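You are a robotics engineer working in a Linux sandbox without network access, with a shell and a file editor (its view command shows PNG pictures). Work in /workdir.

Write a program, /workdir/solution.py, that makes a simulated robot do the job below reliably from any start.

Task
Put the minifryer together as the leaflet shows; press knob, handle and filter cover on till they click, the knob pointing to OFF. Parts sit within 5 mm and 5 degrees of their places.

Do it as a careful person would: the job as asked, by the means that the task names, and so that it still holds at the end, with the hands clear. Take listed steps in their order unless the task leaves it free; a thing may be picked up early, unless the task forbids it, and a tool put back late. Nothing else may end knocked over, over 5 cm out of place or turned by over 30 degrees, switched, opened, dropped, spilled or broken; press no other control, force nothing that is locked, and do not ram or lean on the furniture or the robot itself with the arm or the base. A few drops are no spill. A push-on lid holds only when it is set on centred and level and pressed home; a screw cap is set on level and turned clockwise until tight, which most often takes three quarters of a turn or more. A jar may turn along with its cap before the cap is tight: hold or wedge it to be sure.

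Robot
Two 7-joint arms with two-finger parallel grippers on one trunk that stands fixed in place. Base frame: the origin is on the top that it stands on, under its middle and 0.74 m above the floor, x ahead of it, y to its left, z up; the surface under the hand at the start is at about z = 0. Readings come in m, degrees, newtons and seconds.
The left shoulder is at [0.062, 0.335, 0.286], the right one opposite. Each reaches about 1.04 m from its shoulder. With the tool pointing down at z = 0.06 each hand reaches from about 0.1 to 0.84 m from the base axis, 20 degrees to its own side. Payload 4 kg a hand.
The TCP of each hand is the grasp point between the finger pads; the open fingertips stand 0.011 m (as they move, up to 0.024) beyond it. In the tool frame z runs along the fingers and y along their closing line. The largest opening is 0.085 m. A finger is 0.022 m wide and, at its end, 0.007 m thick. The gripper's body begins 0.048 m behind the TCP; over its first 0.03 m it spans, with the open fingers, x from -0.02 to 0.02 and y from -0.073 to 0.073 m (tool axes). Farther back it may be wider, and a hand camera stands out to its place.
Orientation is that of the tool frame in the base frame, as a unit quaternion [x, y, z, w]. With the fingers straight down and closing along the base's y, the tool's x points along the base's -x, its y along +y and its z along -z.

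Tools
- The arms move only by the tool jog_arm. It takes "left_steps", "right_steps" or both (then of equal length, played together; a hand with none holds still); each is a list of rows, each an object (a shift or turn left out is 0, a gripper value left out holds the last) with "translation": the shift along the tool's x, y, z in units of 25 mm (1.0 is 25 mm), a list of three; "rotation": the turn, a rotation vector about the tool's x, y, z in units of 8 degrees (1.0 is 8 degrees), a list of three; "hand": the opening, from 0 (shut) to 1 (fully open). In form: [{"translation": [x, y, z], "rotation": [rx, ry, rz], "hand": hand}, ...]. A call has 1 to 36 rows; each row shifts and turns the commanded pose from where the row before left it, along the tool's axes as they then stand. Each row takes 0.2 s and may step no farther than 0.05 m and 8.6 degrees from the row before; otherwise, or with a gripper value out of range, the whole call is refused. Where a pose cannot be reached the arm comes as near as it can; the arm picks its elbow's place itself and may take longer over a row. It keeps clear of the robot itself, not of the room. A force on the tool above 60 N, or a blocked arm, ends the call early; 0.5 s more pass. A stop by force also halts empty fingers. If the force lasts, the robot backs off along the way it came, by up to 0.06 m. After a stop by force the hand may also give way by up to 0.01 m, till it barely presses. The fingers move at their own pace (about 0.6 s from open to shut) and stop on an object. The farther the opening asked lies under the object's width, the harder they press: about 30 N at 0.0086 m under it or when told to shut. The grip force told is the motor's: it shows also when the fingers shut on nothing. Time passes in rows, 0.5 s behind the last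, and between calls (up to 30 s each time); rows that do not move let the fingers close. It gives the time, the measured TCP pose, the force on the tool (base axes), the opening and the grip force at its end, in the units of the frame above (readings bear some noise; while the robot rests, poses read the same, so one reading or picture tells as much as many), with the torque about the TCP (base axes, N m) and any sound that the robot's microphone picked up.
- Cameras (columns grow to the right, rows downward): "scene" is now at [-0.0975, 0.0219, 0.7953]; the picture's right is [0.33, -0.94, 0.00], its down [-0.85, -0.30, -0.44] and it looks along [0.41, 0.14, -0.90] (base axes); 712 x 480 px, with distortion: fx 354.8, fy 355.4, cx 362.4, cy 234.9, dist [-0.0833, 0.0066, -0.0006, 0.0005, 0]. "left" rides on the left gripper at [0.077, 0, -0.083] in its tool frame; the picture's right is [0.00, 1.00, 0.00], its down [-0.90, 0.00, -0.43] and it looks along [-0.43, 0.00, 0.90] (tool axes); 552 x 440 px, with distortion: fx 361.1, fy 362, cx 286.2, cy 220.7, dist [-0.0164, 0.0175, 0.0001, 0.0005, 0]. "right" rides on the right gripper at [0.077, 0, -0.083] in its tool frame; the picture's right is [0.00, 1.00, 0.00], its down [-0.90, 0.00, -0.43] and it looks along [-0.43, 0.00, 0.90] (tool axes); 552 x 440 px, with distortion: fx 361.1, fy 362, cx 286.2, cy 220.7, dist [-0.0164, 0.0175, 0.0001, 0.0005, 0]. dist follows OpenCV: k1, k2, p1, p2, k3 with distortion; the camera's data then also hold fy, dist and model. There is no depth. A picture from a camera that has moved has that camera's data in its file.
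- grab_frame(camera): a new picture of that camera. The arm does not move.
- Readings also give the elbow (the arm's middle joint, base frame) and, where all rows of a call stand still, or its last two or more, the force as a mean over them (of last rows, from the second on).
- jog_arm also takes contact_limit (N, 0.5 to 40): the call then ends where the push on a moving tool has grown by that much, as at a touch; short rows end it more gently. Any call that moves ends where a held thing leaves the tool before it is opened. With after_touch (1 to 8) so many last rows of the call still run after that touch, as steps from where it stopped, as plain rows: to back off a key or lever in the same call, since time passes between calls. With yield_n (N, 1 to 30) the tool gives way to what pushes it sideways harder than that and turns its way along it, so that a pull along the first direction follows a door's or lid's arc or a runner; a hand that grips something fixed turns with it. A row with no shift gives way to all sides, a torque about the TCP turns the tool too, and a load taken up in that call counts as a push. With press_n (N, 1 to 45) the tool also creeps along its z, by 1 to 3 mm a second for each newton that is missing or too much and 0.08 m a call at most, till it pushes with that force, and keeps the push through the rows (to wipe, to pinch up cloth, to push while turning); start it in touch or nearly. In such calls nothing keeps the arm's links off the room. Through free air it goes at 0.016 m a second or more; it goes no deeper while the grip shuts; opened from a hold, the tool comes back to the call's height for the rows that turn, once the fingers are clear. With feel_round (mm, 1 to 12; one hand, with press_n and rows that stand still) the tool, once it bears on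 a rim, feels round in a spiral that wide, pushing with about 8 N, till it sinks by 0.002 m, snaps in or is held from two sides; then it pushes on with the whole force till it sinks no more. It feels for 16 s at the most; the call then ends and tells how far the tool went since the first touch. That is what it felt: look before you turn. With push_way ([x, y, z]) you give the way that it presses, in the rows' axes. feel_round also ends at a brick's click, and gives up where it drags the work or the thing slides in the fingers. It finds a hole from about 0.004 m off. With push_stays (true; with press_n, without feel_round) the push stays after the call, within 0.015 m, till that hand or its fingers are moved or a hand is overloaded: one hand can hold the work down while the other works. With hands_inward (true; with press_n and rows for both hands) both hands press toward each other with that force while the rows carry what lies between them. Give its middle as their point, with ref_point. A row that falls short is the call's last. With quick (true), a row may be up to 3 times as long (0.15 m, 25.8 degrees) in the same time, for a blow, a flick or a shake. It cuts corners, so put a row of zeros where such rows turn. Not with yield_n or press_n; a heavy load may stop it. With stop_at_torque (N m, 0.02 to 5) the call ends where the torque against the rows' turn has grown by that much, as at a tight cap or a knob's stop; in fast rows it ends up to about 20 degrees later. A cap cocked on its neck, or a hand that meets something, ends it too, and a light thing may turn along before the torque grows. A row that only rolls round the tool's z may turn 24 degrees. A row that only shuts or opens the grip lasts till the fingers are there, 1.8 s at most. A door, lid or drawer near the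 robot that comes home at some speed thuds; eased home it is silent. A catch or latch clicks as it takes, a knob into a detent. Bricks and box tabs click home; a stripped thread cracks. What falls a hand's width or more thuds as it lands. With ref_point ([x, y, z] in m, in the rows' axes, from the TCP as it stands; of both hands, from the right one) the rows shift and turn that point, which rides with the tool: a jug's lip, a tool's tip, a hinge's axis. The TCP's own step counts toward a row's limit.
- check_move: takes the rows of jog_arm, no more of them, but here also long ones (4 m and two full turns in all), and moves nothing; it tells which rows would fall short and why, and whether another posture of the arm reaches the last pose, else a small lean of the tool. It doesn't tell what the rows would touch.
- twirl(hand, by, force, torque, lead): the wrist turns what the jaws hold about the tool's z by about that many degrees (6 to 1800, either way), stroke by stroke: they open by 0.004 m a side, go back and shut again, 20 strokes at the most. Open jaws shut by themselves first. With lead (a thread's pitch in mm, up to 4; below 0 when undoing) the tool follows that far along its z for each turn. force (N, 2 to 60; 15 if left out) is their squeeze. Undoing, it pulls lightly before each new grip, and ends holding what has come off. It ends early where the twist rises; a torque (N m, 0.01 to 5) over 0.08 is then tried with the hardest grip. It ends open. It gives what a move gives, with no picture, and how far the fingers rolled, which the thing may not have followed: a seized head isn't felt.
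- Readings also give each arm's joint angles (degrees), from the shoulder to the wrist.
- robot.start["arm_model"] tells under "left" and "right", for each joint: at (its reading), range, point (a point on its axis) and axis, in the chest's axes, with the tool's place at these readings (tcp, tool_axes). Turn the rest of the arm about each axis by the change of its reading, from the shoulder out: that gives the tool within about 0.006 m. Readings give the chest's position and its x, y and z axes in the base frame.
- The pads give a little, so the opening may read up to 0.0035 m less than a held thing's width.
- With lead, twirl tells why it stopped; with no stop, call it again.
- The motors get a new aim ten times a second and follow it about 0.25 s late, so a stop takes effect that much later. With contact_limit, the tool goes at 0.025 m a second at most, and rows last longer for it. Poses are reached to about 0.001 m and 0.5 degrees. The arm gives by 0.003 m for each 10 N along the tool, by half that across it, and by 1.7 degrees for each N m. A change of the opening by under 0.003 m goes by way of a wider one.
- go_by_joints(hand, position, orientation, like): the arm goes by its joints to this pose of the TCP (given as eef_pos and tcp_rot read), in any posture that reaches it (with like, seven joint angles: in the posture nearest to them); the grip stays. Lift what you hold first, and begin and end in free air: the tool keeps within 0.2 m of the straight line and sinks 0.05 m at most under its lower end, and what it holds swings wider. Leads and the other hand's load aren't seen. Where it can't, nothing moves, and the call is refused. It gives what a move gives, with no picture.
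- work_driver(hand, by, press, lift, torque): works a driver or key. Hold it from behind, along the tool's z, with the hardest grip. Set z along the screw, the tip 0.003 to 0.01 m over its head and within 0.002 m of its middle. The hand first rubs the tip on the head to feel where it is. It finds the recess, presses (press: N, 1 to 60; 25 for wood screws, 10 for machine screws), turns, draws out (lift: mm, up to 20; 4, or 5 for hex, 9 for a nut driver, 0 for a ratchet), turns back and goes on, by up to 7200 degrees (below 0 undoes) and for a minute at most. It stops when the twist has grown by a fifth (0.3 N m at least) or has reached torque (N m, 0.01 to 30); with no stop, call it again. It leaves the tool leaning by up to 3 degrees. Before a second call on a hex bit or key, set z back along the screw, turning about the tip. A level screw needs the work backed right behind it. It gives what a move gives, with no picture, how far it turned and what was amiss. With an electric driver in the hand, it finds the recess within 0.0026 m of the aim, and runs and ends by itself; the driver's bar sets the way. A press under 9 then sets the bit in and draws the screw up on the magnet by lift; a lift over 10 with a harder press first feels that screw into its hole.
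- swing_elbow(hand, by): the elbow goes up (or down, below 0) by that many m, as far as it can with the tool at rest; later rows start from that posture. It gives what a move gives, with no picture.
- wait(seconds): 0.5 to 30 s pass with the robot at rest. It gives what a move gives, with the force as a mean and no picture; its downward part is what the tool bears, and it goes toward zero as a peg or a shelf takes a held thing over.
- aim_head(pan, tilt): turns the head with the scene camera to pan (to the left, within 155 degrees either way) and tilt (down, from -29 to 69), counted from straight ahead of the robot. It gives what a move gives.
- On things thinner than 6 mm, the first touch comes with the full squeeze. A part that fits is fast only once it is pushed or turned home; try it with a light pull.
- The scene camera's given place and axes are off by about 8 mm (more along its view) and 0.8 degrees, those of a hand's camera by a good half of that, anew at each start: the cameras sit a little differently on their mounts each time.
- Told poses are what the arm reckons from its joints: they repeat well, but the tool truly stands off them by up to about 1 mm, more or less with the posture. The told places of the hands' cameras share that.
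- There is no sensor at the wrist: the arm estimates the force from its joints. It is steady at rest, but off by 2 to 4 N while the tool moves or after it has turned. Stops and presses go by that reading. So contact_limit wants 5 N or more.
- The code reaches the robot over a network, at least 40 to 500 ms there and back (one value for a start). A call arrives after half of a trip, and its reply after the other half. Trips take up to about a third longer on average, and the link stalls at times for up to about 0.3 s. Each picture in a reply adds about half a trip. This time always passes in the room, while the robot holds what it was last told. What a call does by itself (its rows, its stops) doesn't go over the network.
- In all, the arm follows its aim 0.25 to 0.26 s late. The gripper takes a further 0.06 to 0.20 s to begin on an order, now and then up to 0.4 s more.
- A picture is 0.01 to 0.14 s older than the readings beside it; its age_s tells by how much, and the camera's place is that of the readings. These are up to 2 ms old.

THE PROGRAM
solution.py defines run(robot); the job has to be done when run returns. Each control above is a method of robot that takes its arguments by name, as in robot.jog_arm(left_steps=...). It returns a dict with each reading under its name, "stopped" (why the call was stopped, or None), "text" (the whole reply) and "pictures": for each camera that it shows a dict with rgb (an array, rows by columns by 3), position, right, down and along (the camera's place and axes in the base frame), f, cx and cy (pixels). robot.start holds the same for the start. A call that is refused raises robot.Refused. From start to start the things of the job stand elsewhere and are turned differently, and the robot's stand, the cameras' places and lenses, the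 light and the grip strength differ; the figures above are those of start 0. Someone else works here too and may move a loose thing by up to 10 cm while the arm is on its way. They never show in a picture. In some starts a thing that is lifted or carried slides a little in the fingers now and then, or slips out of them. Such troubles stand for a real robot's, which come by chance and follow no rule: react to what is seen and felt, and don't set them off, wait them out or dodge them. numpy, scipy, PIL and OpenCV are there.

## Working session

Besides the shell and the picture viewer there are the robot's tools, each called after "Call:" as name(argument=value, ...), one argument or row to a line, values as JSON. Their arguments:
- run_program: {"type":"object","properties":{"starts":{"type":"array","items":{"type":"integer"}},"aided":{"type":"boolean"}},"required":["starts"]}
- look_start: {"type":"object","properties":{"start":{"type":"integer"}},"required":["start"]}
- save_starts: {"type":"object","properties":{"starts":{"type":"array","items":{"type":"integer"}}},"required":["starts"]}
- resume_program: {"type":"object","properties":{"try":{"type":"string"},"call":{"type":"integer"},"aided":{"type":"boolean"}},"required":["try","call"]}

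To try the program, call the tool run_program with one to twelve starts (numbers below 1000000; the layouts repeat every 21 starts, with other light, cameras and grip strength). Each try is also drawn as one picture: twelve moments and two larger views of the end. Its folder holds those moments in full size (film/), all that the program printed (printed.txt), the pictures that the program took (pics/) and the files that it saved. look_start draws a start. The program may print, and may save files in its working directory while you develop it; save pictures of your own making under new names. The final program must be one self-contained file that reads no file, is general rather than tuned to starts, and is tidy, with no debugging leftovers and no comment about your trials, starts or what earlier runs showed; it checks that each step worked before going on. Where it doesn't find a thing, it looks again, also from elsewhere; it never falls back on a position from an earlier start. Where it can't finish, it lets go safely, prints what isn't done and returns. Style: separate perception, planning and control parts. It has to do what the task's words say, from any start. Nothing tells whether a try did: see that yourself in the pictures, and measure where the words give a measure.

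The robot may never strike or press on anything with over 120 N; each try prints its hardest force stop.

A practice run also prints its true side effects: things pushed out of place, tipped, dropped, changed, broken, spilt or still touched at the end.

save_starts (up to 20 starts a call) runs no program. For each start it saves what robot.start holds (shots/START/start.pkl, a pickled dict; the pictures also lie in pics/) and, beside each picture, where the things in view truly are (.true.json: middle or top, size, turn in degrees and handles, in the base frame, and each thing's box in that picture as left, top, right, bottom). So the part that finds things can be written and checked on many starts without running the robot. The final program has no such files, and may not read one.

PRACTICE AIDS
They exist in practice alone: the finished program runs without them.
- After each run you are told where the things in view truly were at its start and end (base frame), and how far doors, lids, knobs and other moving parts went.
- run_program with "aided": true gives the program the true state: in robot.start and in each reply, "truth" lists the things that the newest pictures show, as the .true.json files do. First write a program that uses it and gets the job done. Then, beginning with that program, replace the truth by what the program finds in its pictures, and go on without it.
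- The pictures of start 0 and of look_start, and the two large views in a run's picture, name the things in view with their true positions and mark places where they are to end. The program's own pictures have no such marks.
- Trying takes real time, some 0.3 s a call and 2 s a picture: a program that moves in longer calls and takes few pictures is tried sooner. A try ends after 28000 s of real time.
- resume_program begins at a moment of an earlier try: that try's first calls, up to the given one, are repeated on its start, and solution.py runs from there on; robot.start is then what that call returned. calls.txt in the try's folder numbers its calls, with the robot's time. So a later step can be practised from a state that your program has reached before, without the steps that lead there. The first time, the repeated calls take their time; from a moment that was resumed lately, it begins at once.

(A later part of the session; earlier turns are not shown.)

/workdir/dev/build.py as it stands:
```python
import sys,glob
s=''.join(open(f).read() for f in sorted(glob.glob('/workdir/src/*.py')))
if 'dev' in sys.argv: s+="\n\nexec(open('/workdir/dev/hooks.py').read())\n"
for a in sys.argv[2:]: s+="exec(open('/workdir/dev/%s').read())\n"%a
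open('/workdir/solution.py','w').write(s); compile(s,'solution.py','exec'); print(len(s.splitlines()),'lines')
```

```bash
cd /workdir && grep -vE "accept|track_fryer" runs/025_start45/log.txt | grep -vE "hand': (85|[1-9][0-9])" | cut -c1-190 | head -70; grep -E "X |SETBACK|PLAN|HEARD" runs/025_start47/log.txt | cut -c1-200
```

```text
 101.4 X flip knob 2.0699002604475836
 147.5   v11 track knob True 0.82/1.0 (-1.4 -1.8 -0.1 | 0.4 -0.3 1.3) err(-0.5 0.3 -0.0 yaw 0.6 tilt 0.5/0)
 155.3   v12 track knob True 0.83/1.0 (-0.1 0.2 0.1 | -0.2 -0.3 -0.5) err(-0.2 0.5 0.0 yaw 0.1 tilt 0.7/0)
 160.9     #42 l jog_arm {'contact_limit': 8} z 34.3 w 44.4 F [1.9, -0.2, 1.2] G 0.1  
 162.3   v13 track knob True 0.89/1.0 (-0.5 -0.1 0.3 | -0.2 0.3 0.0) err(-0.4 0.9 0.3 yaw 0.1 tilt 0.4/0)
 165.1     #45 l jog_arm {'hand': 0} z 35.0 w 32.1 F [1.3, -0.8, 0.4] G 36.3  
 171.0   v14 held knob 0.70/1.0 0.72/1.0 (-0.8 -0.4 -0.1 | -0.6 0.4 0.1) w 32.1 err(-0.7 1.3 0.3 yaw -0.2 tilt 0.3/0)
 179.6   v15 held knob 0.56/1.0 0.60/1.0 (-0.4 0.0 -0.1 | 0.0 0.3 -0.3) w 32.1 err(-0.7 1.1 0.7 yaw 34.0 tilt 85.6/85)
 186.8   v16 held knob 0.56/1.0 0.60/1.0 (0.0 0.1 -0.1 | 0.0 0.3 0.0) w 32.1 err(-0.7 0.9 0.6 yaw 33.8 tilt 85.7/85)
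 193.2     #56 r jog_arm {'contact_limit': 8} z 379.5 w 85.0 F [0.0, -0.8, -0.2] G 0.0  
 195.4     #57 r jog_arm {'hand': 0} z 379.8 w 31.6 F [0.6, 0.2, 1.1] G 36.7  
 207.8   v17 held knob 0.66/1.0 0.66/1.0 0.66/1.0 (3.4 -0.6 0.1 | -0.1 -0.3 -0.9) w 31.6 err(1.9 1.4 -1.1 yaw 33.4 tilt 85.7/85)
 223.0     #65 r jog_arm {'contact_limit': 8} z 35.3 w 31.6 F [-0.1, -0.1, -0.7] G 37.5  STOP stopped in row 13 (right hand): the force on the tool changed by as much as was asked; the comma
 244.0   v20 find_fallen knob 0.77/1.9 at [0.242 0.031 0.028] tilt 164 0.77/1.9 0.77/1.9 0.77/1.8  
 244.0 X flipped knob tilt 165.81489369641457
 244.0 PLAN knob RIGHTING tilt 166 right w32 lean 2 cost 5.8 PASS
 276.9   v21 track knob True 0.87/1.0 (-0.0 -0.5 0.0 | -0.1 -0.2 0.1) err(1.3 -1.1 -2.1 yaw 53.9 tilt 165.8/180)
 284.6   v22 track knob True 0.64/1.0 (0.3 0.8 -0.2 | -0.4 0.2 0.0) err(1.3 -0.1 -2.1 yaw 54.2 tilt 166.2/180)
 289.9     #86 r jog_arm {'contact_limit': 8} z 34.1 w 44.0 F [1.5, 0.4, 0.6] G 0.1  
 291.5   v23 track knob True 0.53/1.0 (-0.4 -0.6 -0.8 | -0.7 0.5 -0.9) err(1.4 -0.4 -1.2 yaw 53.8 tilt 167.0/180)
 294.0     #89 r jog_arm {'hand': 0} z 34.4 w 32.1 F [2.4, 0.6, -0.5] G 36.6  
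 300.1   v24 held knob 0.60/1.0 0.60/1.0 0.60/1.0 (-1.3 -0.3 1.5 | -9.2 8.5 0.5) w 32.1 err(1.2 0.6 -3.0 yaw 7.5 tilt 178.3/179)
 309.1   v25 held knob 0.55/1.0 0.54/1.0 (0.2 -0.0 -0.1 | -0.2 -0.1 0.2) w 32.1 err(0.4 2.6 -0.3 yaw -22.5 tilt 86.3/88)
 318.2   v26 held knob 0.53/1.0 0.48/1.0 (0.0 0.1 -0.1 | -0.3 -0.1 0.1) w 32.1 err(0.5 2.6 -0.4 yaw -22.6 tilt 86.7/88)
 324.4     #100 l jog_arm {'contact_limit': 8} z 381.1 w 85.0 F [-1.5, -0.7, -0.2] G 0.1  
 326.5     #101 l jog_arm {'hand': 0} z 381.3 w 31.6 F [-2.0, -0.8, 0.4] G 37.1  
 337.1   v27 held knob 0.30/1.0 0.29/1.0 0.29/1.0 (-0.1 -1.7 -0.1 | 0.2 -0.2 1.2) w 31.6 err(-1.4 2.0 1.5 yaw -21.1 tilt 86.6/88)
 349.6     #109 l jog_arm {'contact_limit': 8} z 36.9 w 31.6 F [-1.9, 0.1, 0.0] G 36.6  STOP stopped in row 13 (left hand): the force on the tool changed by as much as was asked; the command
 372.9   v30 find_fallen knob 0.77/2.0 at [ 0.271 -0.209  0.009] tilt 3 0.77/2.0 0.76/2.0 0.76/2.0  
 372.9 X end knob tilt 0.04811140992542798
 372.9 X flip handle None
 372.9 PLAN handle RIGHTING tilt 8 None
 372.9 SETBACK no hand can bring the handle to its place
 407.6   v32 find_fallen handle 0.89/2.0 at [0.156 0.366 0.004] tilt 9 0.89/2.0 0.89/2.0 0.89/2.0  
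 407.6 X flipped handle tilt 9.153487472350752
 407.6 X end handle tilt 9.153487472350752
 407.6 X flip filter cover 1.8088027071646415
 431.7   v33 track filter cover True 0.89/1.0 (-2.1 -0.3 0.1 | 0.1 0.3 -0.2) err(-2.3 -0.7 -0.7 yaw 0.3 tilt 0.3/0)
 439.5   v34 track filter cover True 0.94/1.0 (0.9 0.9 0.9 | 0.1 -0.3 -0.0) err(-1.1 -0.5 0.1 yaw 0.3 tilt 0.2/0)
 445.4     #136 l jog_arm {'contact_limit': 8} z 31.8 w 64.4 F [-1.1, -0.5, 2.3] G 0.1  STOP stopped in row 19 (left hand): the force on the tool changed by as much as was asked; the command
 445.4 SETBACK the fingers met something on their way to the filter cover
 460.2   v36 find_fallen filter cover 0.85/2.0 at [0.244 0.128 0.001] tilt 2 0.85/2.0 0.85/2.0 0.84/2.0  
 460.2 X flipped filter cover tilt 0.12310570214971876
 460.2 X end filter cover tilt 0.12310570214971876
 460.2 END real 457 s pan TRUE(-318 -211 -14 yaw -56 tilt 4) control head TRUE(580 -117 -19 yaw -127 tilt 6) knob TRUE(444 -237 -166 yaw 21 tilt 0) basket TRUE(-230 69 -27 yaw -90 tilt 0) ha
  89.5 X flip knob 2.8836613834073734
 220.4 X flipped knob tilt 167.89908954889202
 220.4 PLAN knob RIGHTING tilt 168 right w32 lean 6 cost 6.0 PASS
 333.9 X end knob tilt 0.03331155380345357
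 333.9 X flip handle None
 333.9 PLAN handle RIGHTING tilt 8 None
 333.9 SETBACK no hand can bring the handle to its place
 370.4 X flipped handle tilt 8.268324710643437
 370.4 X end handle tilt 8.268324710643437
 370.4 X flip filter cover 1.5858849718656989
 480.2 X flipped filter cover tilt 176.2998125604384
 480.2 PLAN filter cover RIGHTING tilt 176 right w52 lean 15 cost 7.2 PASS
 583.0 X end filter cover tilt 0.09384176037741442
```

```bash
cd /workdir; python dev/build.py dev
```

```text
2014 lines
```

Call:
run_program(
  starts=[85,86,87,88,89,90,91,92,93,94],
  aided=true,
)

```text
start 85: the program ran to its end; ended at 835 s after 419 calls; force stops 0; side effects: none; picture: runs/026_start85/film.png
truly, at the start (base frame, m): minifryer housing middle [0.362, 0.025, 0.062], turned -92.0 degrees; oil pan middle [0.23, 0.364, 0.058], turned 89.0 degrees; control head middle [0.188, -0.482, 0.082], turned -78.0 degrees; small fry basket middle [0.432, 0.309, 0.06], turned -172.0 degrees; minifryer lid middle [0.404, -0.191, 0.034], turned -86.0 degrees; grease filter middle [0.149, -0.207, 0.01], turned 148.0 degrees; heat knob middle [0.481, -0.507, 0.011], turned -12.0 degrees; basket handle middle [0.252, 0.19, 0.017], turned 114.0 degrees; filter cover middle [0.254, -0.223, 0.015], turned 133.0 degrees; minifryer leaflet middle [0.647, 0.028, 0.133], turned -91.0 degrees; blue prep board middle [0.34, -0.266, 0.004], turned -86.0 degrees
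truly, at the end (base frame, m): minifryer housing middle [0.362, 0.024, 0.062], turned -92.0 degrees; oil pan middle [0.357, 0.024, 0.071], turned 88.0 degrees; control head middle [0.396, 0.023, 0.105], turned -93.0 degrees; small fry basket middle [0.326, 0.025, 0.087], turned -93.0 degrees; minifryer lid middle [0.359, 0.023, 0.14], turned -92.0 degrees; heat knob middle [0.471, 0.02, 0.187], turned -93.0 degrees; basket handle middle [0.21, 0.03, 0.136], turned -92.0 degrees; filter cover middle [0.411, 0.021, 0.147], turned -93.0 degrees
Trying again: the left arm was stopped: stopped in row 11 (left hand): the held thing left the tool; the commanded pose is now the measured one

start 86: the program ran to its end; ended at 1004 s after 520 calls; force stops 0; side effects: none; picture: runs/026_start86/film.png
truly, at the start (base frame, m): minifryer housing middle [0.382, 0.205, 0.062], turned -87.0 degrees; oil pan middle [0.206, 0.584, 0.058], turned 67.0 degrees; control head middle [0.52, -0.298, 0.082], turned 9.0 degrees; small fry basket middle [0.435, 0.539, 0.06], turned 8.0 degrees; minifryer lid middle [0.374, -0.042, 0.034], turned 158.0 degrees; grease filter middle [0.115, 0.014, 0.005], turned -90.0 degrees; heat knob middle [0.267, -0.221, 0.019], turned -120.0 degrees; basket handle middle [0.16, 0.262, 0.009], turned -42.0 degrees; filter cover middle [0.187, -0.087, 0.013], turned 32.0 degrees; minifryer leaflet middle [0.65, 0.36, 0.133], turned -90.0 degrees; blue prep board middle [0.365, -0.071, 0.004], turned -90.0 degrees
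truly, at the end (base frame, m): minifryer housing middle [0.382, 0.205, 0.062], turned -87.0 degrees; oil pan middle [0.378, 0.204, 0.071], turned 93.0 degrees; control head middle [0.415, 0.207, 0.105], turned -87.0 degrees; small fry basket middle [0.347, 0.203, 0.086], turned -87.0 degrees; minifryer lid middle [0.377, 0.203, 0.14], turned -87.0 degrees; heat knob middle [0.49, 0.211, 0.187], turned -86.0 degrees; basket handle middle [0.231, 0.198, 0.136], turned -87.0 degrees; filter cover middle [0.429, 0.206, 0.147], turned 93.0 degrees
Trying again: the fryer is not where it was
Trying again: the left arm was stopped: stopped in row 8 (left hand): the held thing left the tool; the commanded pose is now the measured one
Trying again: the left arm was stopped: stopped in row 20 (left hand): the held thing left the tool; the commanded pose is now the measured one
Trying again: the left arm was stopped: stopped in row 18 (left hand): the held thing left the tool; the commanded pose is now the measured one

start 87: the program ran to its end; ended at 954 s after 468 calls; force stops 0; side effects: none; picture: runs/026_start87/film.png
truly, at the start (base frame, m): minifryer housing middle [0.4, 0.234, 0.062], turned -90.0 degrees; oil pan middle [0.184, 0.552, 0.057], turned -146.0 degrees; control head middle [0.438, -0.285, 0.086], turned 143.0 degrees; small fry basket middle [0.46, 0.493, 0.06], turned -180.0 degrees; minifryer lid middle [0.424, -0.052, 0.034], turned -93.0 degrees; grease filter middle [0.241, -0.062, 0.013], turned 107.0 degrees; heat knob middle [0.264, -0.147, 0.019], turned -88.0 degrees; basket handle middle [0.187, 0.384, 0.016], turned 118.0 degrees; filter cover middle [0.179, 0.129, 0.007], turned 142.0 degrees; blue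 prep board middle [0.35, -0.118, 0.004], turned -93.0 degrees; minifryer leaflet middle [0.649, 0.207, 0.133], turned -90.0 degrees
truly, at the end (base frame, m): minifryer housing middle [0.4, 0.234, 0.062], turned -90.0 degrees; oil pan middle [0.396, 0.233, 0.071], turned -90.0 degrees; control head middle [0.433, 0.234, 0.105], turned -90.0 degrees; small fry basket middle [0.363, 0.233, 0.086], turned -90.0 degrees; minifryer lid middle [0.396, 0.234, 0.14], turned -91.0 degrees; grease filter middle [0.449, 0.234, 0.145], turned 88.0 degrees; heat knob middle [0.508, 0.234, 0.187], turned -90.0 degrees; basket handle middle [0.247, 0.233, 0.136], turned -90.0 degrees; filter cover middle [0.448, 0.233, 0.147], turned 90.0 degrees
Trying again: the left arm was stopped: stopped in row 10 (left hand): the held thing left the tool; the commanded pose is now the measured one
Trying again: the left arm was stopped: stopped in row 11 (left hand): the held thing left the tool; the commanded pose is now the measured one

start 88: the program ran to its end; ended at 727 s after 393 calls; force stops 0; side effects: none; picture: runs/026_start88/film.png
truly, at the start (base frame, m): minifryer housing middle [0.195, 0.13, 0.062], turned 86.0 degrees; oil pan middle [0.2, 0.507, 0.058], turned 97.0 degrees; control head middle [0.461, -0.311, 0.085], turned -78.0 degrees; small fry basket middle [0.385, 0.37, 0.06], turned -177.0 degrees; minifryer lid middle [0.435, -0.101, 0.034], turned -90.0 degrees; grease filter middle [0.191, -0.218, 0.011], turned 98.0 degrees; heat knob middle [0.266, -0.245, 0.019], turned 160.0 degrees; basket handle middle [0.394, 0.141, 0.009], turned 178.0 degrees; filter cover middle [0.232, -0.071, 0.015], turned -36.0 degrees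; minifryer leaflet middle [0.648, 0.125, 0.133], turned -89.0 degrees; blue prep board middle [0.365, -0.171, 0.004], turned -90.0 degrees
truly, at the end (base frame, m): minifryer housing middle [0.195, 0.129, 0.062], turned 86.0 degrees; oil pan middle [0.199, 0.128, 0.071], turned 86.0 degrees; control head middle [0.161, 0.131, 0.105], turned 86.0 degrees; small fry basket middle [0.231, 0.124, 0.087], turned 86.0 degrees; minifryer lid middle [0.199, 0.129, 0.14], turned 85.0 degrees; heat knob middle [0.087, 0.137, 0.187], turned 87.0 degrees; basket handle middle [0.347, 0.116, 0.136], turned 86.0 degrees; filter cover middle [0.147, 0.133, 0.147], turned -94.0 degrees
Trying again: the left arm was stopped: stopped in row 17 (left hand): the held thing left the tool; the commanded pose is now the measured one

start 89: the program ran to its end; ended at 1043 s after 487 calls; force stops 0; side effects: none; picture: runs/026_start89/film.png
truly, at the start (base frame, m): minifryer housing middle [0.311, 0.213, 0.062], turned -94.0 degrees; oil pan middle [0.203, 0.561, 0.058], turned 78.0 degrees; control head middle [0.497, -0.24, 0.085], turned -32.0 degrees; small fry basket middle [0.454, 0.575, 0.06], turned 50.0 degrees; minifryer lid middle [0.435, -0.001, 0.034], turned -90.0 degrees; grease filter middle [0.215, 0.03, 0.013], turned 34.0 degrees; heat knob middle [0.169, -0.3, 0.011], turned 152.0 degrees; basket handle middle [0.187, 0.419, 0.016], turned 108.0 degrees; filter cover middle [0.163, -0.182, 0.011], turned 161.0 degrees; minifryer leaflet middle [0.645, 0.234, 0.133], turned -90.0 degrees; blue prep board middle [0.365, -0.071, 0.004], turned -90.0 degrees
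truly, at the end (base frame, m): minifryer housing middle [0.311, 0.214, 0.062], turned -94.0 degrees; oil pan middle [0.306, 0.215, 0.071], turned 86.0 degrees; control head middle [0.344, 0.211, 0.105], turned -94.0 degrees; small fry basket middle [0.272, 0.217, 0.086], turned -94.0 degrees; minifryer lid middle [0.307, 0.213, 0.14], turned -94.0 degrees; heat knob middle [0.418, 0.206, 0.187], turned -95.0 degrees; basket handle middle [0.156, 0.224, 0.136], turned -94.0 degrees; filter cover middle [0.359, 0.21, 0.147], turned -94.0 degrees
Trying again: the left arm was stopped: stopped in row 12 (left hand): the held thing left the tool; the commanded pose is now the measured one

start 90: the program ran to its end; ended at 708 s after 374 calls; force stops 0; side effects: none; picture: runs/026_start90/film.png
truly, at the start (base frame, m): minifryer housing middle [0.39, 0.231, 0.062], turned -96.0 degrees; oil pan middle [0.262, 0.681, 0.058], turned 96.0 degrees; control head middle [0.61, -0.216, 0.082], turned 101.0 degrees; small fry basket middle [0.437, 0.49, 0.06], turned 173.0 degrees; minifryer lid middle [0.435, -0.001, 0.034], turned -90.0 degrees; grease filter middle [0.112, 0.043, 0.005], turned -66.0 degrees; heat knob middle [0.31, -0.019, 0.019], turned -25.0 degrees; basket handle middle [0.226, 0.466, 0.017], turned -173.0 degrees; filter cover middle [0.319, -0.189, 0.015], turned 149.0 degrees; minifryer leaflet middle [0.653, 0.218, 0.133], turned -90.0 degrees; blue prep board middle [0.365, -0.071, 0.004], turned -90.0 degrees
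truly, at the end (base frame, m): minifryer housing middle [0.39, 0.231, 0.062], turned -96.0 degrees; oil pan middle [0.387, 0.23, 0.071], turned 84.0 degrees; control head middle [0.423, 0.228, 0.105], turned -96.0 degrees; small fry basket middle [0.353, 0.235, 0.086], turned -96.0 degrees; minifryer lid middle [0.387, 0.231, 0.14], turned -96.0 degrees; heat knob middle [0.498, 0.22, 0.187], turned -95.0 degrees; basket handle middle [0.237, 0.247, 0.136], turned -96.0 degrees; filter cover middle [0.439, 0.226, 0.147], turned -96.0 degrees

start 91: the program ran to its end; ended at 864 s after 431 calls; force stops 0; side effects: none; picture: runs/026_start91/film.png
truly, at the start (base frame, m): minifryer housing middle [0.392, 0.118, 0.062], turned -95.0 degrees; oil pan middle [0.239, 0.54, 0.058], turned 109.0 degrees; control head middle [0.489, -0.317, 0.085], turned 12.0 degrees; small fry basket middle [0.447, 0.386, 0.06], turned -176.0 degrees; minifryer lid middle [0.435, -0.101, 0.034], turned -90.0 degrees; grease filter middle [0.29, -0.041, 0.013], turned 164.0 degrees; heat knob middle [0.355, -0.331, 0.019], turned 97.0 degrees; basket handle middle [0.202, 0.34, 0.017], turned 168.0 degrees; filter cover middle [0.159, 0.043, 0.007], turned 163.0 degrees; blue prep board middle [0.365, -0.171, 0.004], turned -90.0 degrees; minifryer leaflet middle [0.65, 0.145, 0.133], turned -90.0 degrees
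truly, at the end (base frame, m): minifryer housing middle [0.392, 0.118, 0.062], turned -95.0 degrees; oil pan middle [0.387, 0.118, 0.071], turned 85.0 degrees; control head middle [0.425, 0.115, 0.105], turned -95.0 degrees; small fry basket middle [0.353, 0.121, 0.086], turned -95.0 degrees; minifryer lid middle [0.387, 0.117, 0.14], turned -95.0 degrees; heat knob middle [0.499, 0.108, 0.187], turned -96.0 degrees; basket handle middle [0.238, 0.132, 0.136], turned -95.0 degrees; filter cover middle [0.438, 0.113, 0.147], turned -95.0 degrees

start 92: the program ran to its end; ended at 944 s after 452 calls; force stops 0; side effects: none; picture: runs/026_start92/film.png
truly, at the start (base frame, m): minifryer housing middle [0.387, 0.25, 0.062], turned -86.0 degrees; oil pan middle [0.28, 0.578, 0.058], turned -92.0 degrees; control head middle [0.507, -0.207, 0.085], turned 89.0 degrees; small fry basket middle [0.443, 0.487, 0.06], turned 178.0 degrees; minifryer lid middle [0.435, -0.001, 0.034], turned -90.0 degrees; grease filter middle [0.297, 0.088, 0.013], turned -94.0 degrees; heat knob middle [0.389, -0.306, 0.011], turned 58.0 degrees; basket handle middle [0.257, 0.4, 0.017], turned -103.0 degrees; filter cover middle [0.289, -0.15, 0.015], turned -129.0 degrees; minifryer leaflet middle [0.645, 0.234, 0.133], turned -90.0 degrees; blue prep board middle [0.365, -0.071, 0.004], turned -90.0 degrees
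truly, at the end (base frame, m): minifryer housing middle [0.387, 0.25, 0.062], turned -86.0 degrees; oil pan middle [0.382, 0.246, 0.071], turned -86.0 degrees; control head middle [0.42, 0.251, 0.105], turned -86.0 degrees; small fry basket middle [0.349, 0.246, 0.086], turned -85.0 degrees; minifryer lid middle [0.381, 0.244, 0.141], turned -86.0 degrees; heat knob middle [0.494, 0.257, 0.187], turned -86.0 degrees; basket handle middle [0.234, 0.237, 0.136], turned -86.0 degrees; filter cover middle [0.433, 0.248, 0.147], turned -85.0 degrees

start 93: the program ran to its end; ended at 1113 s after 589 calls; force stops 0; side effects: none; picture: runs/026_start93/film.png
truly, at the start (base frame, m): minifryer housing middle [0.385, 0.242, 0.062], turned -87.0 degrees; oil pan middle [0.224, 0.658, 0.058], turned -47.0 degrees; control head middle [0.429, -0.219, 0.085], turned 55.0 degrees; small fry basket middle [0.442, 0.498, 0.06], turned -177.0 degrees; minifryer lid middle [0.403, 0.008, 0.034], turned -88.0 degrees; grease filter middle [0.232, 0.087, 0.013], turned 48.0 degrees; heat knob middle [0.183, -0.173, 0.019], turned -93.0 degrees; basket handle middle [0.209, 0.35, 0.015], turned -2.0 degrees; filter cover middle [0.138, -0.088, 0.011], turned -79.0 degrees; blue prep board middle [0.336, -0.064, 0.004], turned -88.0 degrees; minifryer leaflet middle [0.643, 0.266, 0.133], turned -90.0 degrees
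truly, at the end (base frame, m): minifryer housing middle [0.385, 0.243, 0.062], turned -87.0 degrees; oil pan middle [0.381, 0.243, 0.071], turned -87.0 degrees; control head middle [0.418, 0.244, 0.105], turned -87.0 degrees; small fry basket middle [0.347, 0.24, 0.086], turned -88.0 degrees; minifryer lid middle [0.38, 0.241, 0.14], turned -87.0 degrees; heat knob middle [0.492, 0.247, 0.187], turned -87.0 degrees; basket handle middle [0.231, 0.236, 0.136], turned -88.0 degrees; filter cover middle [0.432, 0.244, 0.147], turned 93.0 degrees
Trying again: the pan would not go home
Trying again: the right arm was stopped: stopped in row 8 (right hand): the held thing left the tool; the commanded pose is now the measured one
Trying again: the right arm was stopped: stopped in row 19 (right hand): the held thing left the tool; the commanded pose is now the measured one
Trying again: the left arm was stopped: stopped in row 8 (left hand): the held thing left the tool; the commanded pose is now the measured one
Trying again: the fingers met something on their way to the handle
Trying again: the left arm was stopped: stopped in row 10 (left hand): the held thing left the tool; the commanded pose is now the measured one
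Not done: the control head is not in its place

start 94: the program ran to its end; ended at 1737 s after 504 calls; force stops 0; side effects: minifryer knob on the floor; picture: runs/026_start94/film.png
truly, at the start (base frame, m): minifryer housing middle [0.385, -0.164, 0.062], turned -97.0 degrees; oil pan middle [0.27, 0.191, 0.058], turned -89.0 degrees; control head middle [0.406, -0.569, 0.085], turned 86.0 degrees; small fry basket middle [0.469, 0.195, 0.06], turned 159.0 degrees; minifryer lid middle [0.435, -0.401, 0.034], turned -90.0 degrees; grease filter middle [0.186, -0.259, 0.005], turned -177.0 degrees; heat knob middle [0.117, -0.667, 0.011], turned 107.0 degrees; basket handle middle [0.384, 0.008, 0.017], turned 33.0 degrees; filter cover middle [0.222, -0.409, 0.015], turned 138.0 degrees; minifryer leaflet middle [0.645, -0.166, 0.133], turned -90.0 degrees; blue prep board middle [0.365, -0.471, 0.004], turned -90.0 degrees; white prep board middle [0.341, 0.137, 0.004], turned -89.0 degrees
truly, at the end (base frame, m): minifryer housing middle [0.385, -0.164, 0.062], turned -97.0 degrees; oil pan middle [0.381, -0.163, 0.071], turned 84.0 degrees; control head middle [0.418, -0.168, 0.105], turned -97.0 degrees; small fry basket middle [0.469, 0.195, 0.06], turned 159.0 degrees; minifryer lid middle [0.435, -0.401, 0.034], turned -90.0 degrees; grease filter middle [0.186, -0.259, 0.005], turned -177.0 degrees; basket handle middle [0.384, 0.008, 0.017], turned 33.0 degrees; filter cover middle [0.222, -0.409, 0.015], turned 138.0 degrees
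Trying again: the right arm was stopped: stopped in row 14 (right hand): the held thing left the tool; the commanded pose is now the measured one
Trying again: no hand can bring the knob to its place
Trying again: no hand can bring the knob to its place
Trying again: no hand can bring the knob to its place
Trying again: no hand can bring the knob to its place
Trying again: no hand can bring the knob to its place
Trying again: no hand can bring the knob to its place
Trying again: no hand can bring the knob to its place
Trying again: no hand can bring the knob to its place
Trying again: no hand can bring the knob to its place
Trying again: no hand can bring the knob to its place
Trying again: no hand can bring the knob to its place
Giving up: the knob could not be fitted
Not done: the knob is not in its place
Not done: the basket is not in its place
Not done: the handle is not in its place
Not done: the lid is not in its place
Not done: the filter is not in its place
Not done: the filter cover is not in its place
```

```bash
cd /workdir/dev; python ev.py '026_*' 2>&1 | sed 's/the left arm was stopped: stopped in row/L/g; s/the right arm was stopped: stopped in row/R/g' | cut -c1-900; for s in 85 86 87 88 89 90 91 92 93; do tail -1 ../runs/026_start$s/log.txt | sed 's/TRUE//g; s/ yaw/ y/g; s/ tilt/ t/g' | cut -c12-260; done
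```

```text
85 | pan R3/17 c1.7 ctr | head R5/0 c0.2 v31 slid 5/1 | knob R16/0 c0.5 v44 slid 3/1 | basket L16/0 c0.2 | handle R5/0 c0.2 | lid L16/0 c0.1 | filter L5/0 c0.3 678.4 !SLIP! | filter L16/0 c0.2 | cover L5/0 c0.2 => worst 3.3 mm 1 deg
86 | pan L7/23 c4.8 v14 slid 26/12 v15 slid 20/8 158.8 !the fryer is not where it was! | pan L12/8 c5.1 RELAY v21 slid 3/1 | pan L0/17 c0.8 ctr | head R15/10 c1.4 v41 slid 16/2 v42 slid 11/2 | knob L5/0 c0.1 494.5 !SLIP! | knob L16/0 c0.1 | basket L5/0 c0.1 605.3 !SLIP! | basket L16/0 c0.1 649.1 !SLIP! | basket L4/10 c0.5 | handle L13/30 c7.2 | lid L5/0 c0.1 | filter R15/10 c0.7 | cover L5/0 c0.2 feel+ => worst 2.4 mm 2 deg
87 | pan L6/17 c0.9 156.4 !SLIP! | pan L0/17 c0.9 ctr | head R7/20 c2.7 v33 slid 3/1 ctr | knob L16/0 c0.1 445.9 !SLIP! | knob L17/10 c0.5 | basket L16/0 c0.1 | handle L24/30 c8.0 RELAY | handle L15/10 c0.5 | lid L5/0 c0.1 | filter L5/0 c0.1 | cover R6/10 c1.6 feel+ => worst 2.2 mm 2 deg
88 | pan L4/23 c4.3 v16 slid 5/2 ctr | head R16/0 c0.2 | knob L5/0 c0.1 | basket L5/0 c0.2 | handle R8/30 c3.8 | lid L16/0 c0.2 | filter L16/0 c0.1 | cover L16/0 c0.2 642.1 !SLIP! | cover L5/0 c0.1 feel+ => worst 2.4 mm 1 deg
89 | pan L1/23 c6.2 ctr | head R15/10 c0.5 | knob R2/30 c8.5 RELAY | knob L5/0 c0.2 | basket L15/10 c0.5 502.7 !SLIP! | basket L5/0 c0.6 v59 slid 3/2 | handle L47/20 c7.5 RELAY | handle R15/10 c0.5 feel+ | lid L5/0 c0.1 v88 slid 6/0 ctr | filter R5/0 c0.2 | cover L17/10 c0.8 => worst 2.4 mm 1 deg
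90 | pan L9/17 c2.4 v14 slid 4/2 ctr | head R7/20 c1.6 | knob L16/0 c0.1 | basket L16/0 c0.1 | handle R7/20 c4.0 | lid L5/0 c0.1 | filter R15/10 c0.5 | cover L5/0 c0.1 => worst 2.2 mm 1 deg
91 | pan L9/17 c2.6 ctr | head R16/0 c0.1 ctr | knob R6/10 c1.4 | basket L16/0 c0.1 | handle R50/10 c7.2 RELAY | handle R15/10 c0.5 | lid L5/0 c0.1 | filter L16/0 c0.1 | cover L4/10 c0.5 feel+ => worst 2.4 mm 1 deg
92 | pan L9/17 c3.6 v14 slid 7/1 ctr ctr | head L15/10 c1.4 ctr | knob R14/20 c1.6 | basket L16/0 c0.1 v58 slid 7/5 | handle L37/10 c6.2 RELAY v67 slid 3/2 | handle L15/10 c0.6 | lid L5/0 c0.1 | filter R7/20 c2.8 v96 slid 0/3 | cover L16/0 c0.1 => worst 6.4 mm 1 deg
93 | pan L3/17 c1.8 v14 slid 3/2 v15 slid 4/1 feel feel 223.5 !the pan would not go home! | pan L6/17 c1.2 v29 slid 3/1 ctr | head L16/0 c0.2 v43 slid 3/1 | knob L16/0 c0.2 v53 slid 3/1 | basket L16/0 c0.1 | handle R17/10 c0.5 560.1 !SLIP! | handle R18/20 c2.2 613.6 !SLIP! | handle L18/20 c11.3 RELAY 673.0 !SLIP! | handle L48/10 c10.0 RELAY 710.0 !the fingers met something on their way to the handle! | handle L17/10 c7.8 | lid L5/0 c0.1 | filter L15/10 c0.5 879.1 !SLIP! | filter L35/30 c10.7 RELAY v119 slid 2/7 | filter L16/0 c0.1 | cover L16/0 c0.2 => worst 3.2 mm 1 deg
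94 | pan L6/17 c1.4 ctr | head R5/0 c0.2 | knob R4/10 c0.6 371.3 !SLIP! | knob RIGHTING tilt 103 None 401.8 !no hand can bring the knob to its place! | knob RIGHTING tilt 112 None 439.3 !no hand can bring the knob to its place! | knob RIGHTING tilt 112 None 494.7 !no hand can bring the knob to its place! | knob RIGHTING tilt 136 None 550.5 !no hand can bring the knob to its place! | knob RIGHTING tilt 107 None 605.3 !no hand can bring the knob to its place! | knob RIGHTING tilt 92 None 803.4 !no hand can bring the knob to its place! | knob RIGHTING tilt 140 None 939.9 !no hand can bring the knob to its place! | knob RIGHTING tilt 169 None 1257.4 !no hand can bring the knob to its place! | knob RIGHTING tilt 91 None 1455.3 !no hand can bring the knob to its place! | knob RIGHTING tilt 163 None 1623.0 !no hand can bring the knob to its place! | knob RIGHTING tilt 51 None 1702.1 !no hand ca
real 995 s pan (0 -0 -0 y -0 t 0) control head (1 2 -0 y -1 t 1) knob (0 1 2 y -1 t 1) basket (1 1 -0 y -1 t 0) handle (-1 1 1 y 0 t 0) lid (1 2 0 y 0 t 0) filter (1 3 1 y -0 t 0) filter cover (1 2 1 y -1 t 0)
real 1221 s pan (1 0 -0 y -0 t 0) control head (-0 1 0 y 0 t 1) knob (-0 -0 2 y 1 t 1) basket (0 2 -1 y 0 t 0) handle (-1 2 1 y 0 t 0) lid (2 -1 0 y 0 t 0) filter (1 -1 1 y 2 t 0) filter cover (1 -1 1 y -0 t 0)
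real 1137 s pan (1 1 -0 y 0 t 0) control head (0 1 -0 y 0 t 1) knob (0 -1 2 y 0 t 1) basket (1 1 -1 y 0 t 0) handle (1 0 1 y 0 t 0) lid (0 1 0 y -1 t 0) filter (0 2 0 y -2 t 0) filter cover (1 1 0 y -0 t 0)
real 904 s pan (-1 0 -0 y 0 t 0) control head (-0 2 0 y 0 t 1) knob (0 -0 2 y 1 t 1) basket (-2 1 -0 y 0 t 0) handle (-2 1 1 y 0 t 0) lid (0 1 0 y -1 t 0) filter (1 -0 1 y -1 t 0) filter cover (1 1 1 y -0 t 0)
real 1321 s pan (-1 -1 -0 y -0 t 0) control head (1 1 0 y 0 t 1) knob (1 -1 2 y -1 t 1) basket (-0 -2 -1 y 0 t 0) handle (1 -2 1 y 0 t 0) lid (1 1 0 y 0 t 0) filter (1 -0 1 y 1 t 0) filter cover (1 1 1 y 0 t 0)
real 829 s pan (1 2 -0 y -0 t 0) control head (-0 1 -0 y 0 t 1) knob (-0 0 2 y 1 t 1) basket (-0 0 -1 y 0 t 0) handle (0 -0 1 y 0 t 0) lid (0 2 0 y 0 t 0) filter (-0 1 0 y -0 t 0) filter cover (-0 2 0 y 0 t 0)
real 1026 s pan (0 -0 -0 y 0 t 0) control head (0 1 -0 y 0 t 1) knob (1 -1 2 y -1 t 1) basket (0 -2 -1 y 0 t 0) handle (-1 -1 1 y 0 t 0) lid (1 -0 0 y 0 t 0) filter (1 1 0 y 0 t 0) filter cover (1 -1 0 y 0 t 0)
real 1104 s pan (4 -1 -0 y 0 t 0) control head (1 1 0 y 0 t 1) knob (0 -1 2 y 0 t 1) basket (1 -1 -1 y 1 t 0) handle (2 -0 1 y 0 t 0) lid (6 -2 1 y 0 t 1) filter (5 -3 1 y 0 t 1) filter cover (5 -2 1 y 1 t 1)
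real 1392 s pan (-0 1 -0 y 0 t 0) control head (1 1 0 y 0 t 1) knob (2 -1 2 y 0 t 1) basket (2 -1 -1 y -1 t 0) handle (-0 -1 1 y -1 t 0) lid (2 -1 0 y 0 t 0) filter (3 0 1 y 0 t 0) filter cover (1 -1 1 y -0 t 0)
```

```bash
cd /workdir && grep -vE "accept" runs/026_start92/log.txt | grep -vE "hand': (85|[1-9][0-9])" | sed -n 1,48p | cut -c1-175
```

```text
  93.4 PLAN pan left grip 9 lean 17 cost 3.6 seat
 136.1   v11 track pan True 0.87/1.0 (0.3 -0.3 0.1 | -0.3 -0.0 -0.1) err(0.2 -0.4 0.0 yaw 0.4 tilt 0.4/0)
 142.1   v12 track pan True 0.80/0.6 (0.3 1.0 -0.2 | 0.3 -0.1 0.2) err(-0.5 -0.2 -0.2 yaw 0.6 tilt 0.1/0)
 147.0     #42 l jog_arm {'contact_limit': 8} z 101.1 w 34.3 F [0.5, 1.1, 1.7] G 0.0  
 148.2   v13 track pan True 0.66/0.2 (0.8 2.3 -0.3 | 0.9 -0.3 0.3) err(-2.1 0.4 -0.5 yaw 0.9 tilt 0.9/0)
 150.5     #45 l jog_arm {'hand': 0} z 101.5 w 10.8 F [-1.4, 2.1, 1.3] G 37.5  
 156.1   v14 held pan 0.65/0.2 0.63/0.3 0.66/0.2 (0.8 -3.8 -7.3 | 0.6 0.7 0.2) w 10.8 err(4.2 3.1 -0.1 yaw -0.1 tilt 2.5/5)
 163.1   v15 held pan 0.55/0.2 0.52/0.2 (0.3 0.9 0.1 | 0.2 -0.1 0.1) w 10.8 err(2.9 3.6 1.0 yaw 0.6 tilt 0.0/3)
 163.1   v15 track_fryer housing True 0.77/0.3 0.77/0.3 (0.0 0.0 0.0 | 0.0 0.0 0.0) err(0.3 -0.5 0.5 yaw 0.3 tilt 0.1/0)
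 166.6   v16 held pan 0.53/0.2 0.56/0.2 (-0.0 -0.3 -0.0 | -0.2 0.0 -0.1) w 10.8 err(3.6 3.2 0.5 yaw 0.0 tilt 0.0/3)
 166.6   v16 track_fryer housing True 0.82/0.3 0.82/0.3 (0.0 0.0 0.0 | 0.0 0.0 0.0) err(0.3 -0.5 0.5 yaw 0.3 tilt 0.1/0)
 169.8   v17 held pan 0.53/0.2 0.49/0.2 (-0.1 0.6 -0.3 | -0.0 0.1 0.0) w 10.8 err(2.1 3.0 0.5 yaw 0.1 tilt 0.0/3)
 169.8   v17 track_fryer housing True 0.83/0.3 0.83/0.3 (0.0 0.0 0.0 | 0.0 0.0 0.0) err(0.3 -0.5 0.5 yaw 0.3 tilt 0.1/0)
 172.8   v18 held pan 0.57/0.2 0.58/0.2 (0.2 -0.4 0.2 | -0.1 -0.1 -0.1) w 10.8 err(3.0 3.5 0.3 yaw 0.4 tilt 0.0/3)
 172.8   v18 track_fryer housing True 0.84/0.3 0.84/0.3 (0.0 0.0 0.0 | 0.0 0.0 0.0) err(0.3 -0.5 0.5 yaw 0.3 tilt 0.1/0)
 178.8     #62 l jog_arm {'contact_limit': 8} z 159.7 w 10.8 F [0.6, 2.2, -2.4] G 38.0  
 184.0     #64 l jog_arm {'contact_limit': 12} z 124.9 w 11.2 F [-1.2, -0.7, 6.8] G 37.6  
 203.1   v21 track_fryer housing True 0.71/0.6 0.71/0.6 (0.8 0.3 0.3 | -0.1 -0.2 0.1) err(0.8 -1.0 0.8 yaw 0.4 tilt 0.1/0)
 203.1   v21 track_seated pan True 0.81/2.3 0.81/2.3 0.81/2.3 (-2.5 3.6 -0.5 | 0.3 1.1 -0.0) err(1.1 -0.3 0.5 yaw 0.3 tilt 0.8/2)
 203.1   v21 track_fryer housing True 0.66/0.9 0.66/0.9 (0.3 -0.0 0.0 | -0.0 -0.2 -0.0) err(0.8 -1.2 0.8 yaw 0.3 tilt 0.3/0)
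 203.1   v21 track_seated pan True 0.81/2.3 0.81/2.3 0.81/2.3 (-0.0 -0.0 0.0 | -0.0 0.0 0.0) err(1.1 -0.3 0.5 yaw 0.3 tilt 0.8/2)
 203.1 DONE pan (1.2 -5.0 2.7 | -0.8 -0.0 -0.0) TRUE(2 -5 3 yaw 0 tilt 2)
 203.1 CENTRE pan
 211.4     #80 l jog_arm {'hand': 0} z 213.8 w 0.0 F [-1.0, -0.9, 0.2] G 27.8  
 216.2     #81 l jog_arm {'contact_limit': 8} z 136.6 w 0.0 F [0.4, 0.3, 0.4] G 27.9  
 218.9     #83 l jog_arm {'contact_limit': 8} z 136.7 w 0.0 F [0.3, 1.1, -1.6] G 27.5  
 223.0     #86 l jog_arm {'contact_limit': 8} z 135.9 w 0.0 F [-1.8, -0.2, 1.9] G 27.9  
 241.8   v24 track_fryer housing True 0.66/0.9 0.66/0.9 (-0.3 -0.2 -0.3 | -0.1 -0.1 0.1) err(0.7 -0.8 0.6 yaw 0.4 tilt 0.4/0)
 241.8   v24 track_seated pan True 0.81/2.8 0.81/2.8 0.81/2.8 (0.4 -7.1 -3.0 | -0.9 0.1 0.2) err(0.3 -0.4 0.4 yaw 0.6 tilt 0.1/0)
 241.8   v24 track_fryer housing True 0.80/0.8 0.80/0.8 (0.0 -0.2 -0.1 | 0.0 -0.0 -0.0) err(0.5 -0.8 0.5 yaw 0.4 tilt 0.4/0)
 241.8   v24 track_seated pan True 0.81/2.8 0.81/2.8 0.81/2.8 (-0.0 0.0 -0.0 | 0.0 -0.0 -0.0) err(0.3 -0.4 0.4 yaw 0.6 tilt 0.1/0)
 241.8 DONE pan (1.1 2.4 -0.1 | 0.1 -0.1 0.2) TRUE(2 2 -0 yaw 0 tilt 0)
 241.8 CENTRE pan
 254.0     #103 l jog_arm {'hand': 0} z 214.0 w 0.0 F [1.0, -5.3, -0.1] G 30.6  
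 259.0     #104 l jog_arm {'contact_limit': 8} z 133.3 w 0.0 F [-0.9, 1.5, -0.5] G 30.4  
 261.5     #106 l jog_arm {'contact_limit': 8} z 133.8 w 0.0 F [0.9, -0.4, -0.6] G 30.6  
 280.9   v27 track_fryer housing True 0.79/0.7 0.79/0.7 (-0.0 -0.3 0.3 | 0.0 -0.1 -0.0) err(0.1 -0.7 0.8 yaw 0.4 tilt 0.5/0)
 280.9   v27 track_seated pan True 0.81/2.5 0.81/2.5 0.81/2.5 (0.7 2.2 0.3 | 0.1 -0.1 -0.0) err(0.1 0.0 0.7 yaw 0.5 tilt 0.0/0)
 280.9   v27 track_fryer housing True 0.79/0.7 0.80/0.7 (0.1 -0.0 0.1 | 0.0 -0.1 0.0) err(0.1 -0.7 0.9 yaw 0.4 tilt 0.6/0)
 280.9   v27 track_seated pan True 0.80/2.5 0.80/2.5 0.80/2.5 (-0.0 0.0 0.0 | 0.0 0.0 -0.0) err(0.1 0.0 0.7 yaw 0.5 tilt 0.0/0)
 280.9 DONE pan (0.3 0.6 -0.2 | 0.0 0.0 0.1) TRUE(2 0 -0 yaw 0 tilt 0)
 280.9 PLAN control head left grip 15 lean 10 cost 1.4 seat
 298.3   v28 track control head True 0.68/1.0 (0.1 0.1 0.5 | 0.1 0.0 0.0) err(0.8 0.6 1.0 yaw 0.2 tilt 0.2/0)
 304.2   v29 track control head True 0.75/1.0 (0.1 0.3 -0.0 | 0.2 -0.0 -0.1) err(0.8 0.6 0.7 yaw 0.1 tilt 0.2/0)
 309.0     #129 l jog_arm {'contact_limit': 8} z 145.4 w 58.3 F [-0.3, 0.9, 1.0] G 0.0  
 310.3   v30 track control head True 0.77/0.8 (-0.0 -0.1 -0.1 | -0.1 0.1 0.0) err(0.8 0.7 0.7 yaw 0.2 tilt 0.1/0)
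 312.6     #132 l jog_arm {'hand': 0} z 145.5 w 46.0 F [-0.6, -0.3, 2.1] G 37.9  
 317.4   v31 held control head 0.78/0.8 0.78/0.8 (-0.5 -0.2 0.0 | 0.2 0.1 0.2) w 46.0 err(0.8 1.1 1.0 yaw 0.2 tilt 0.3/0)
```

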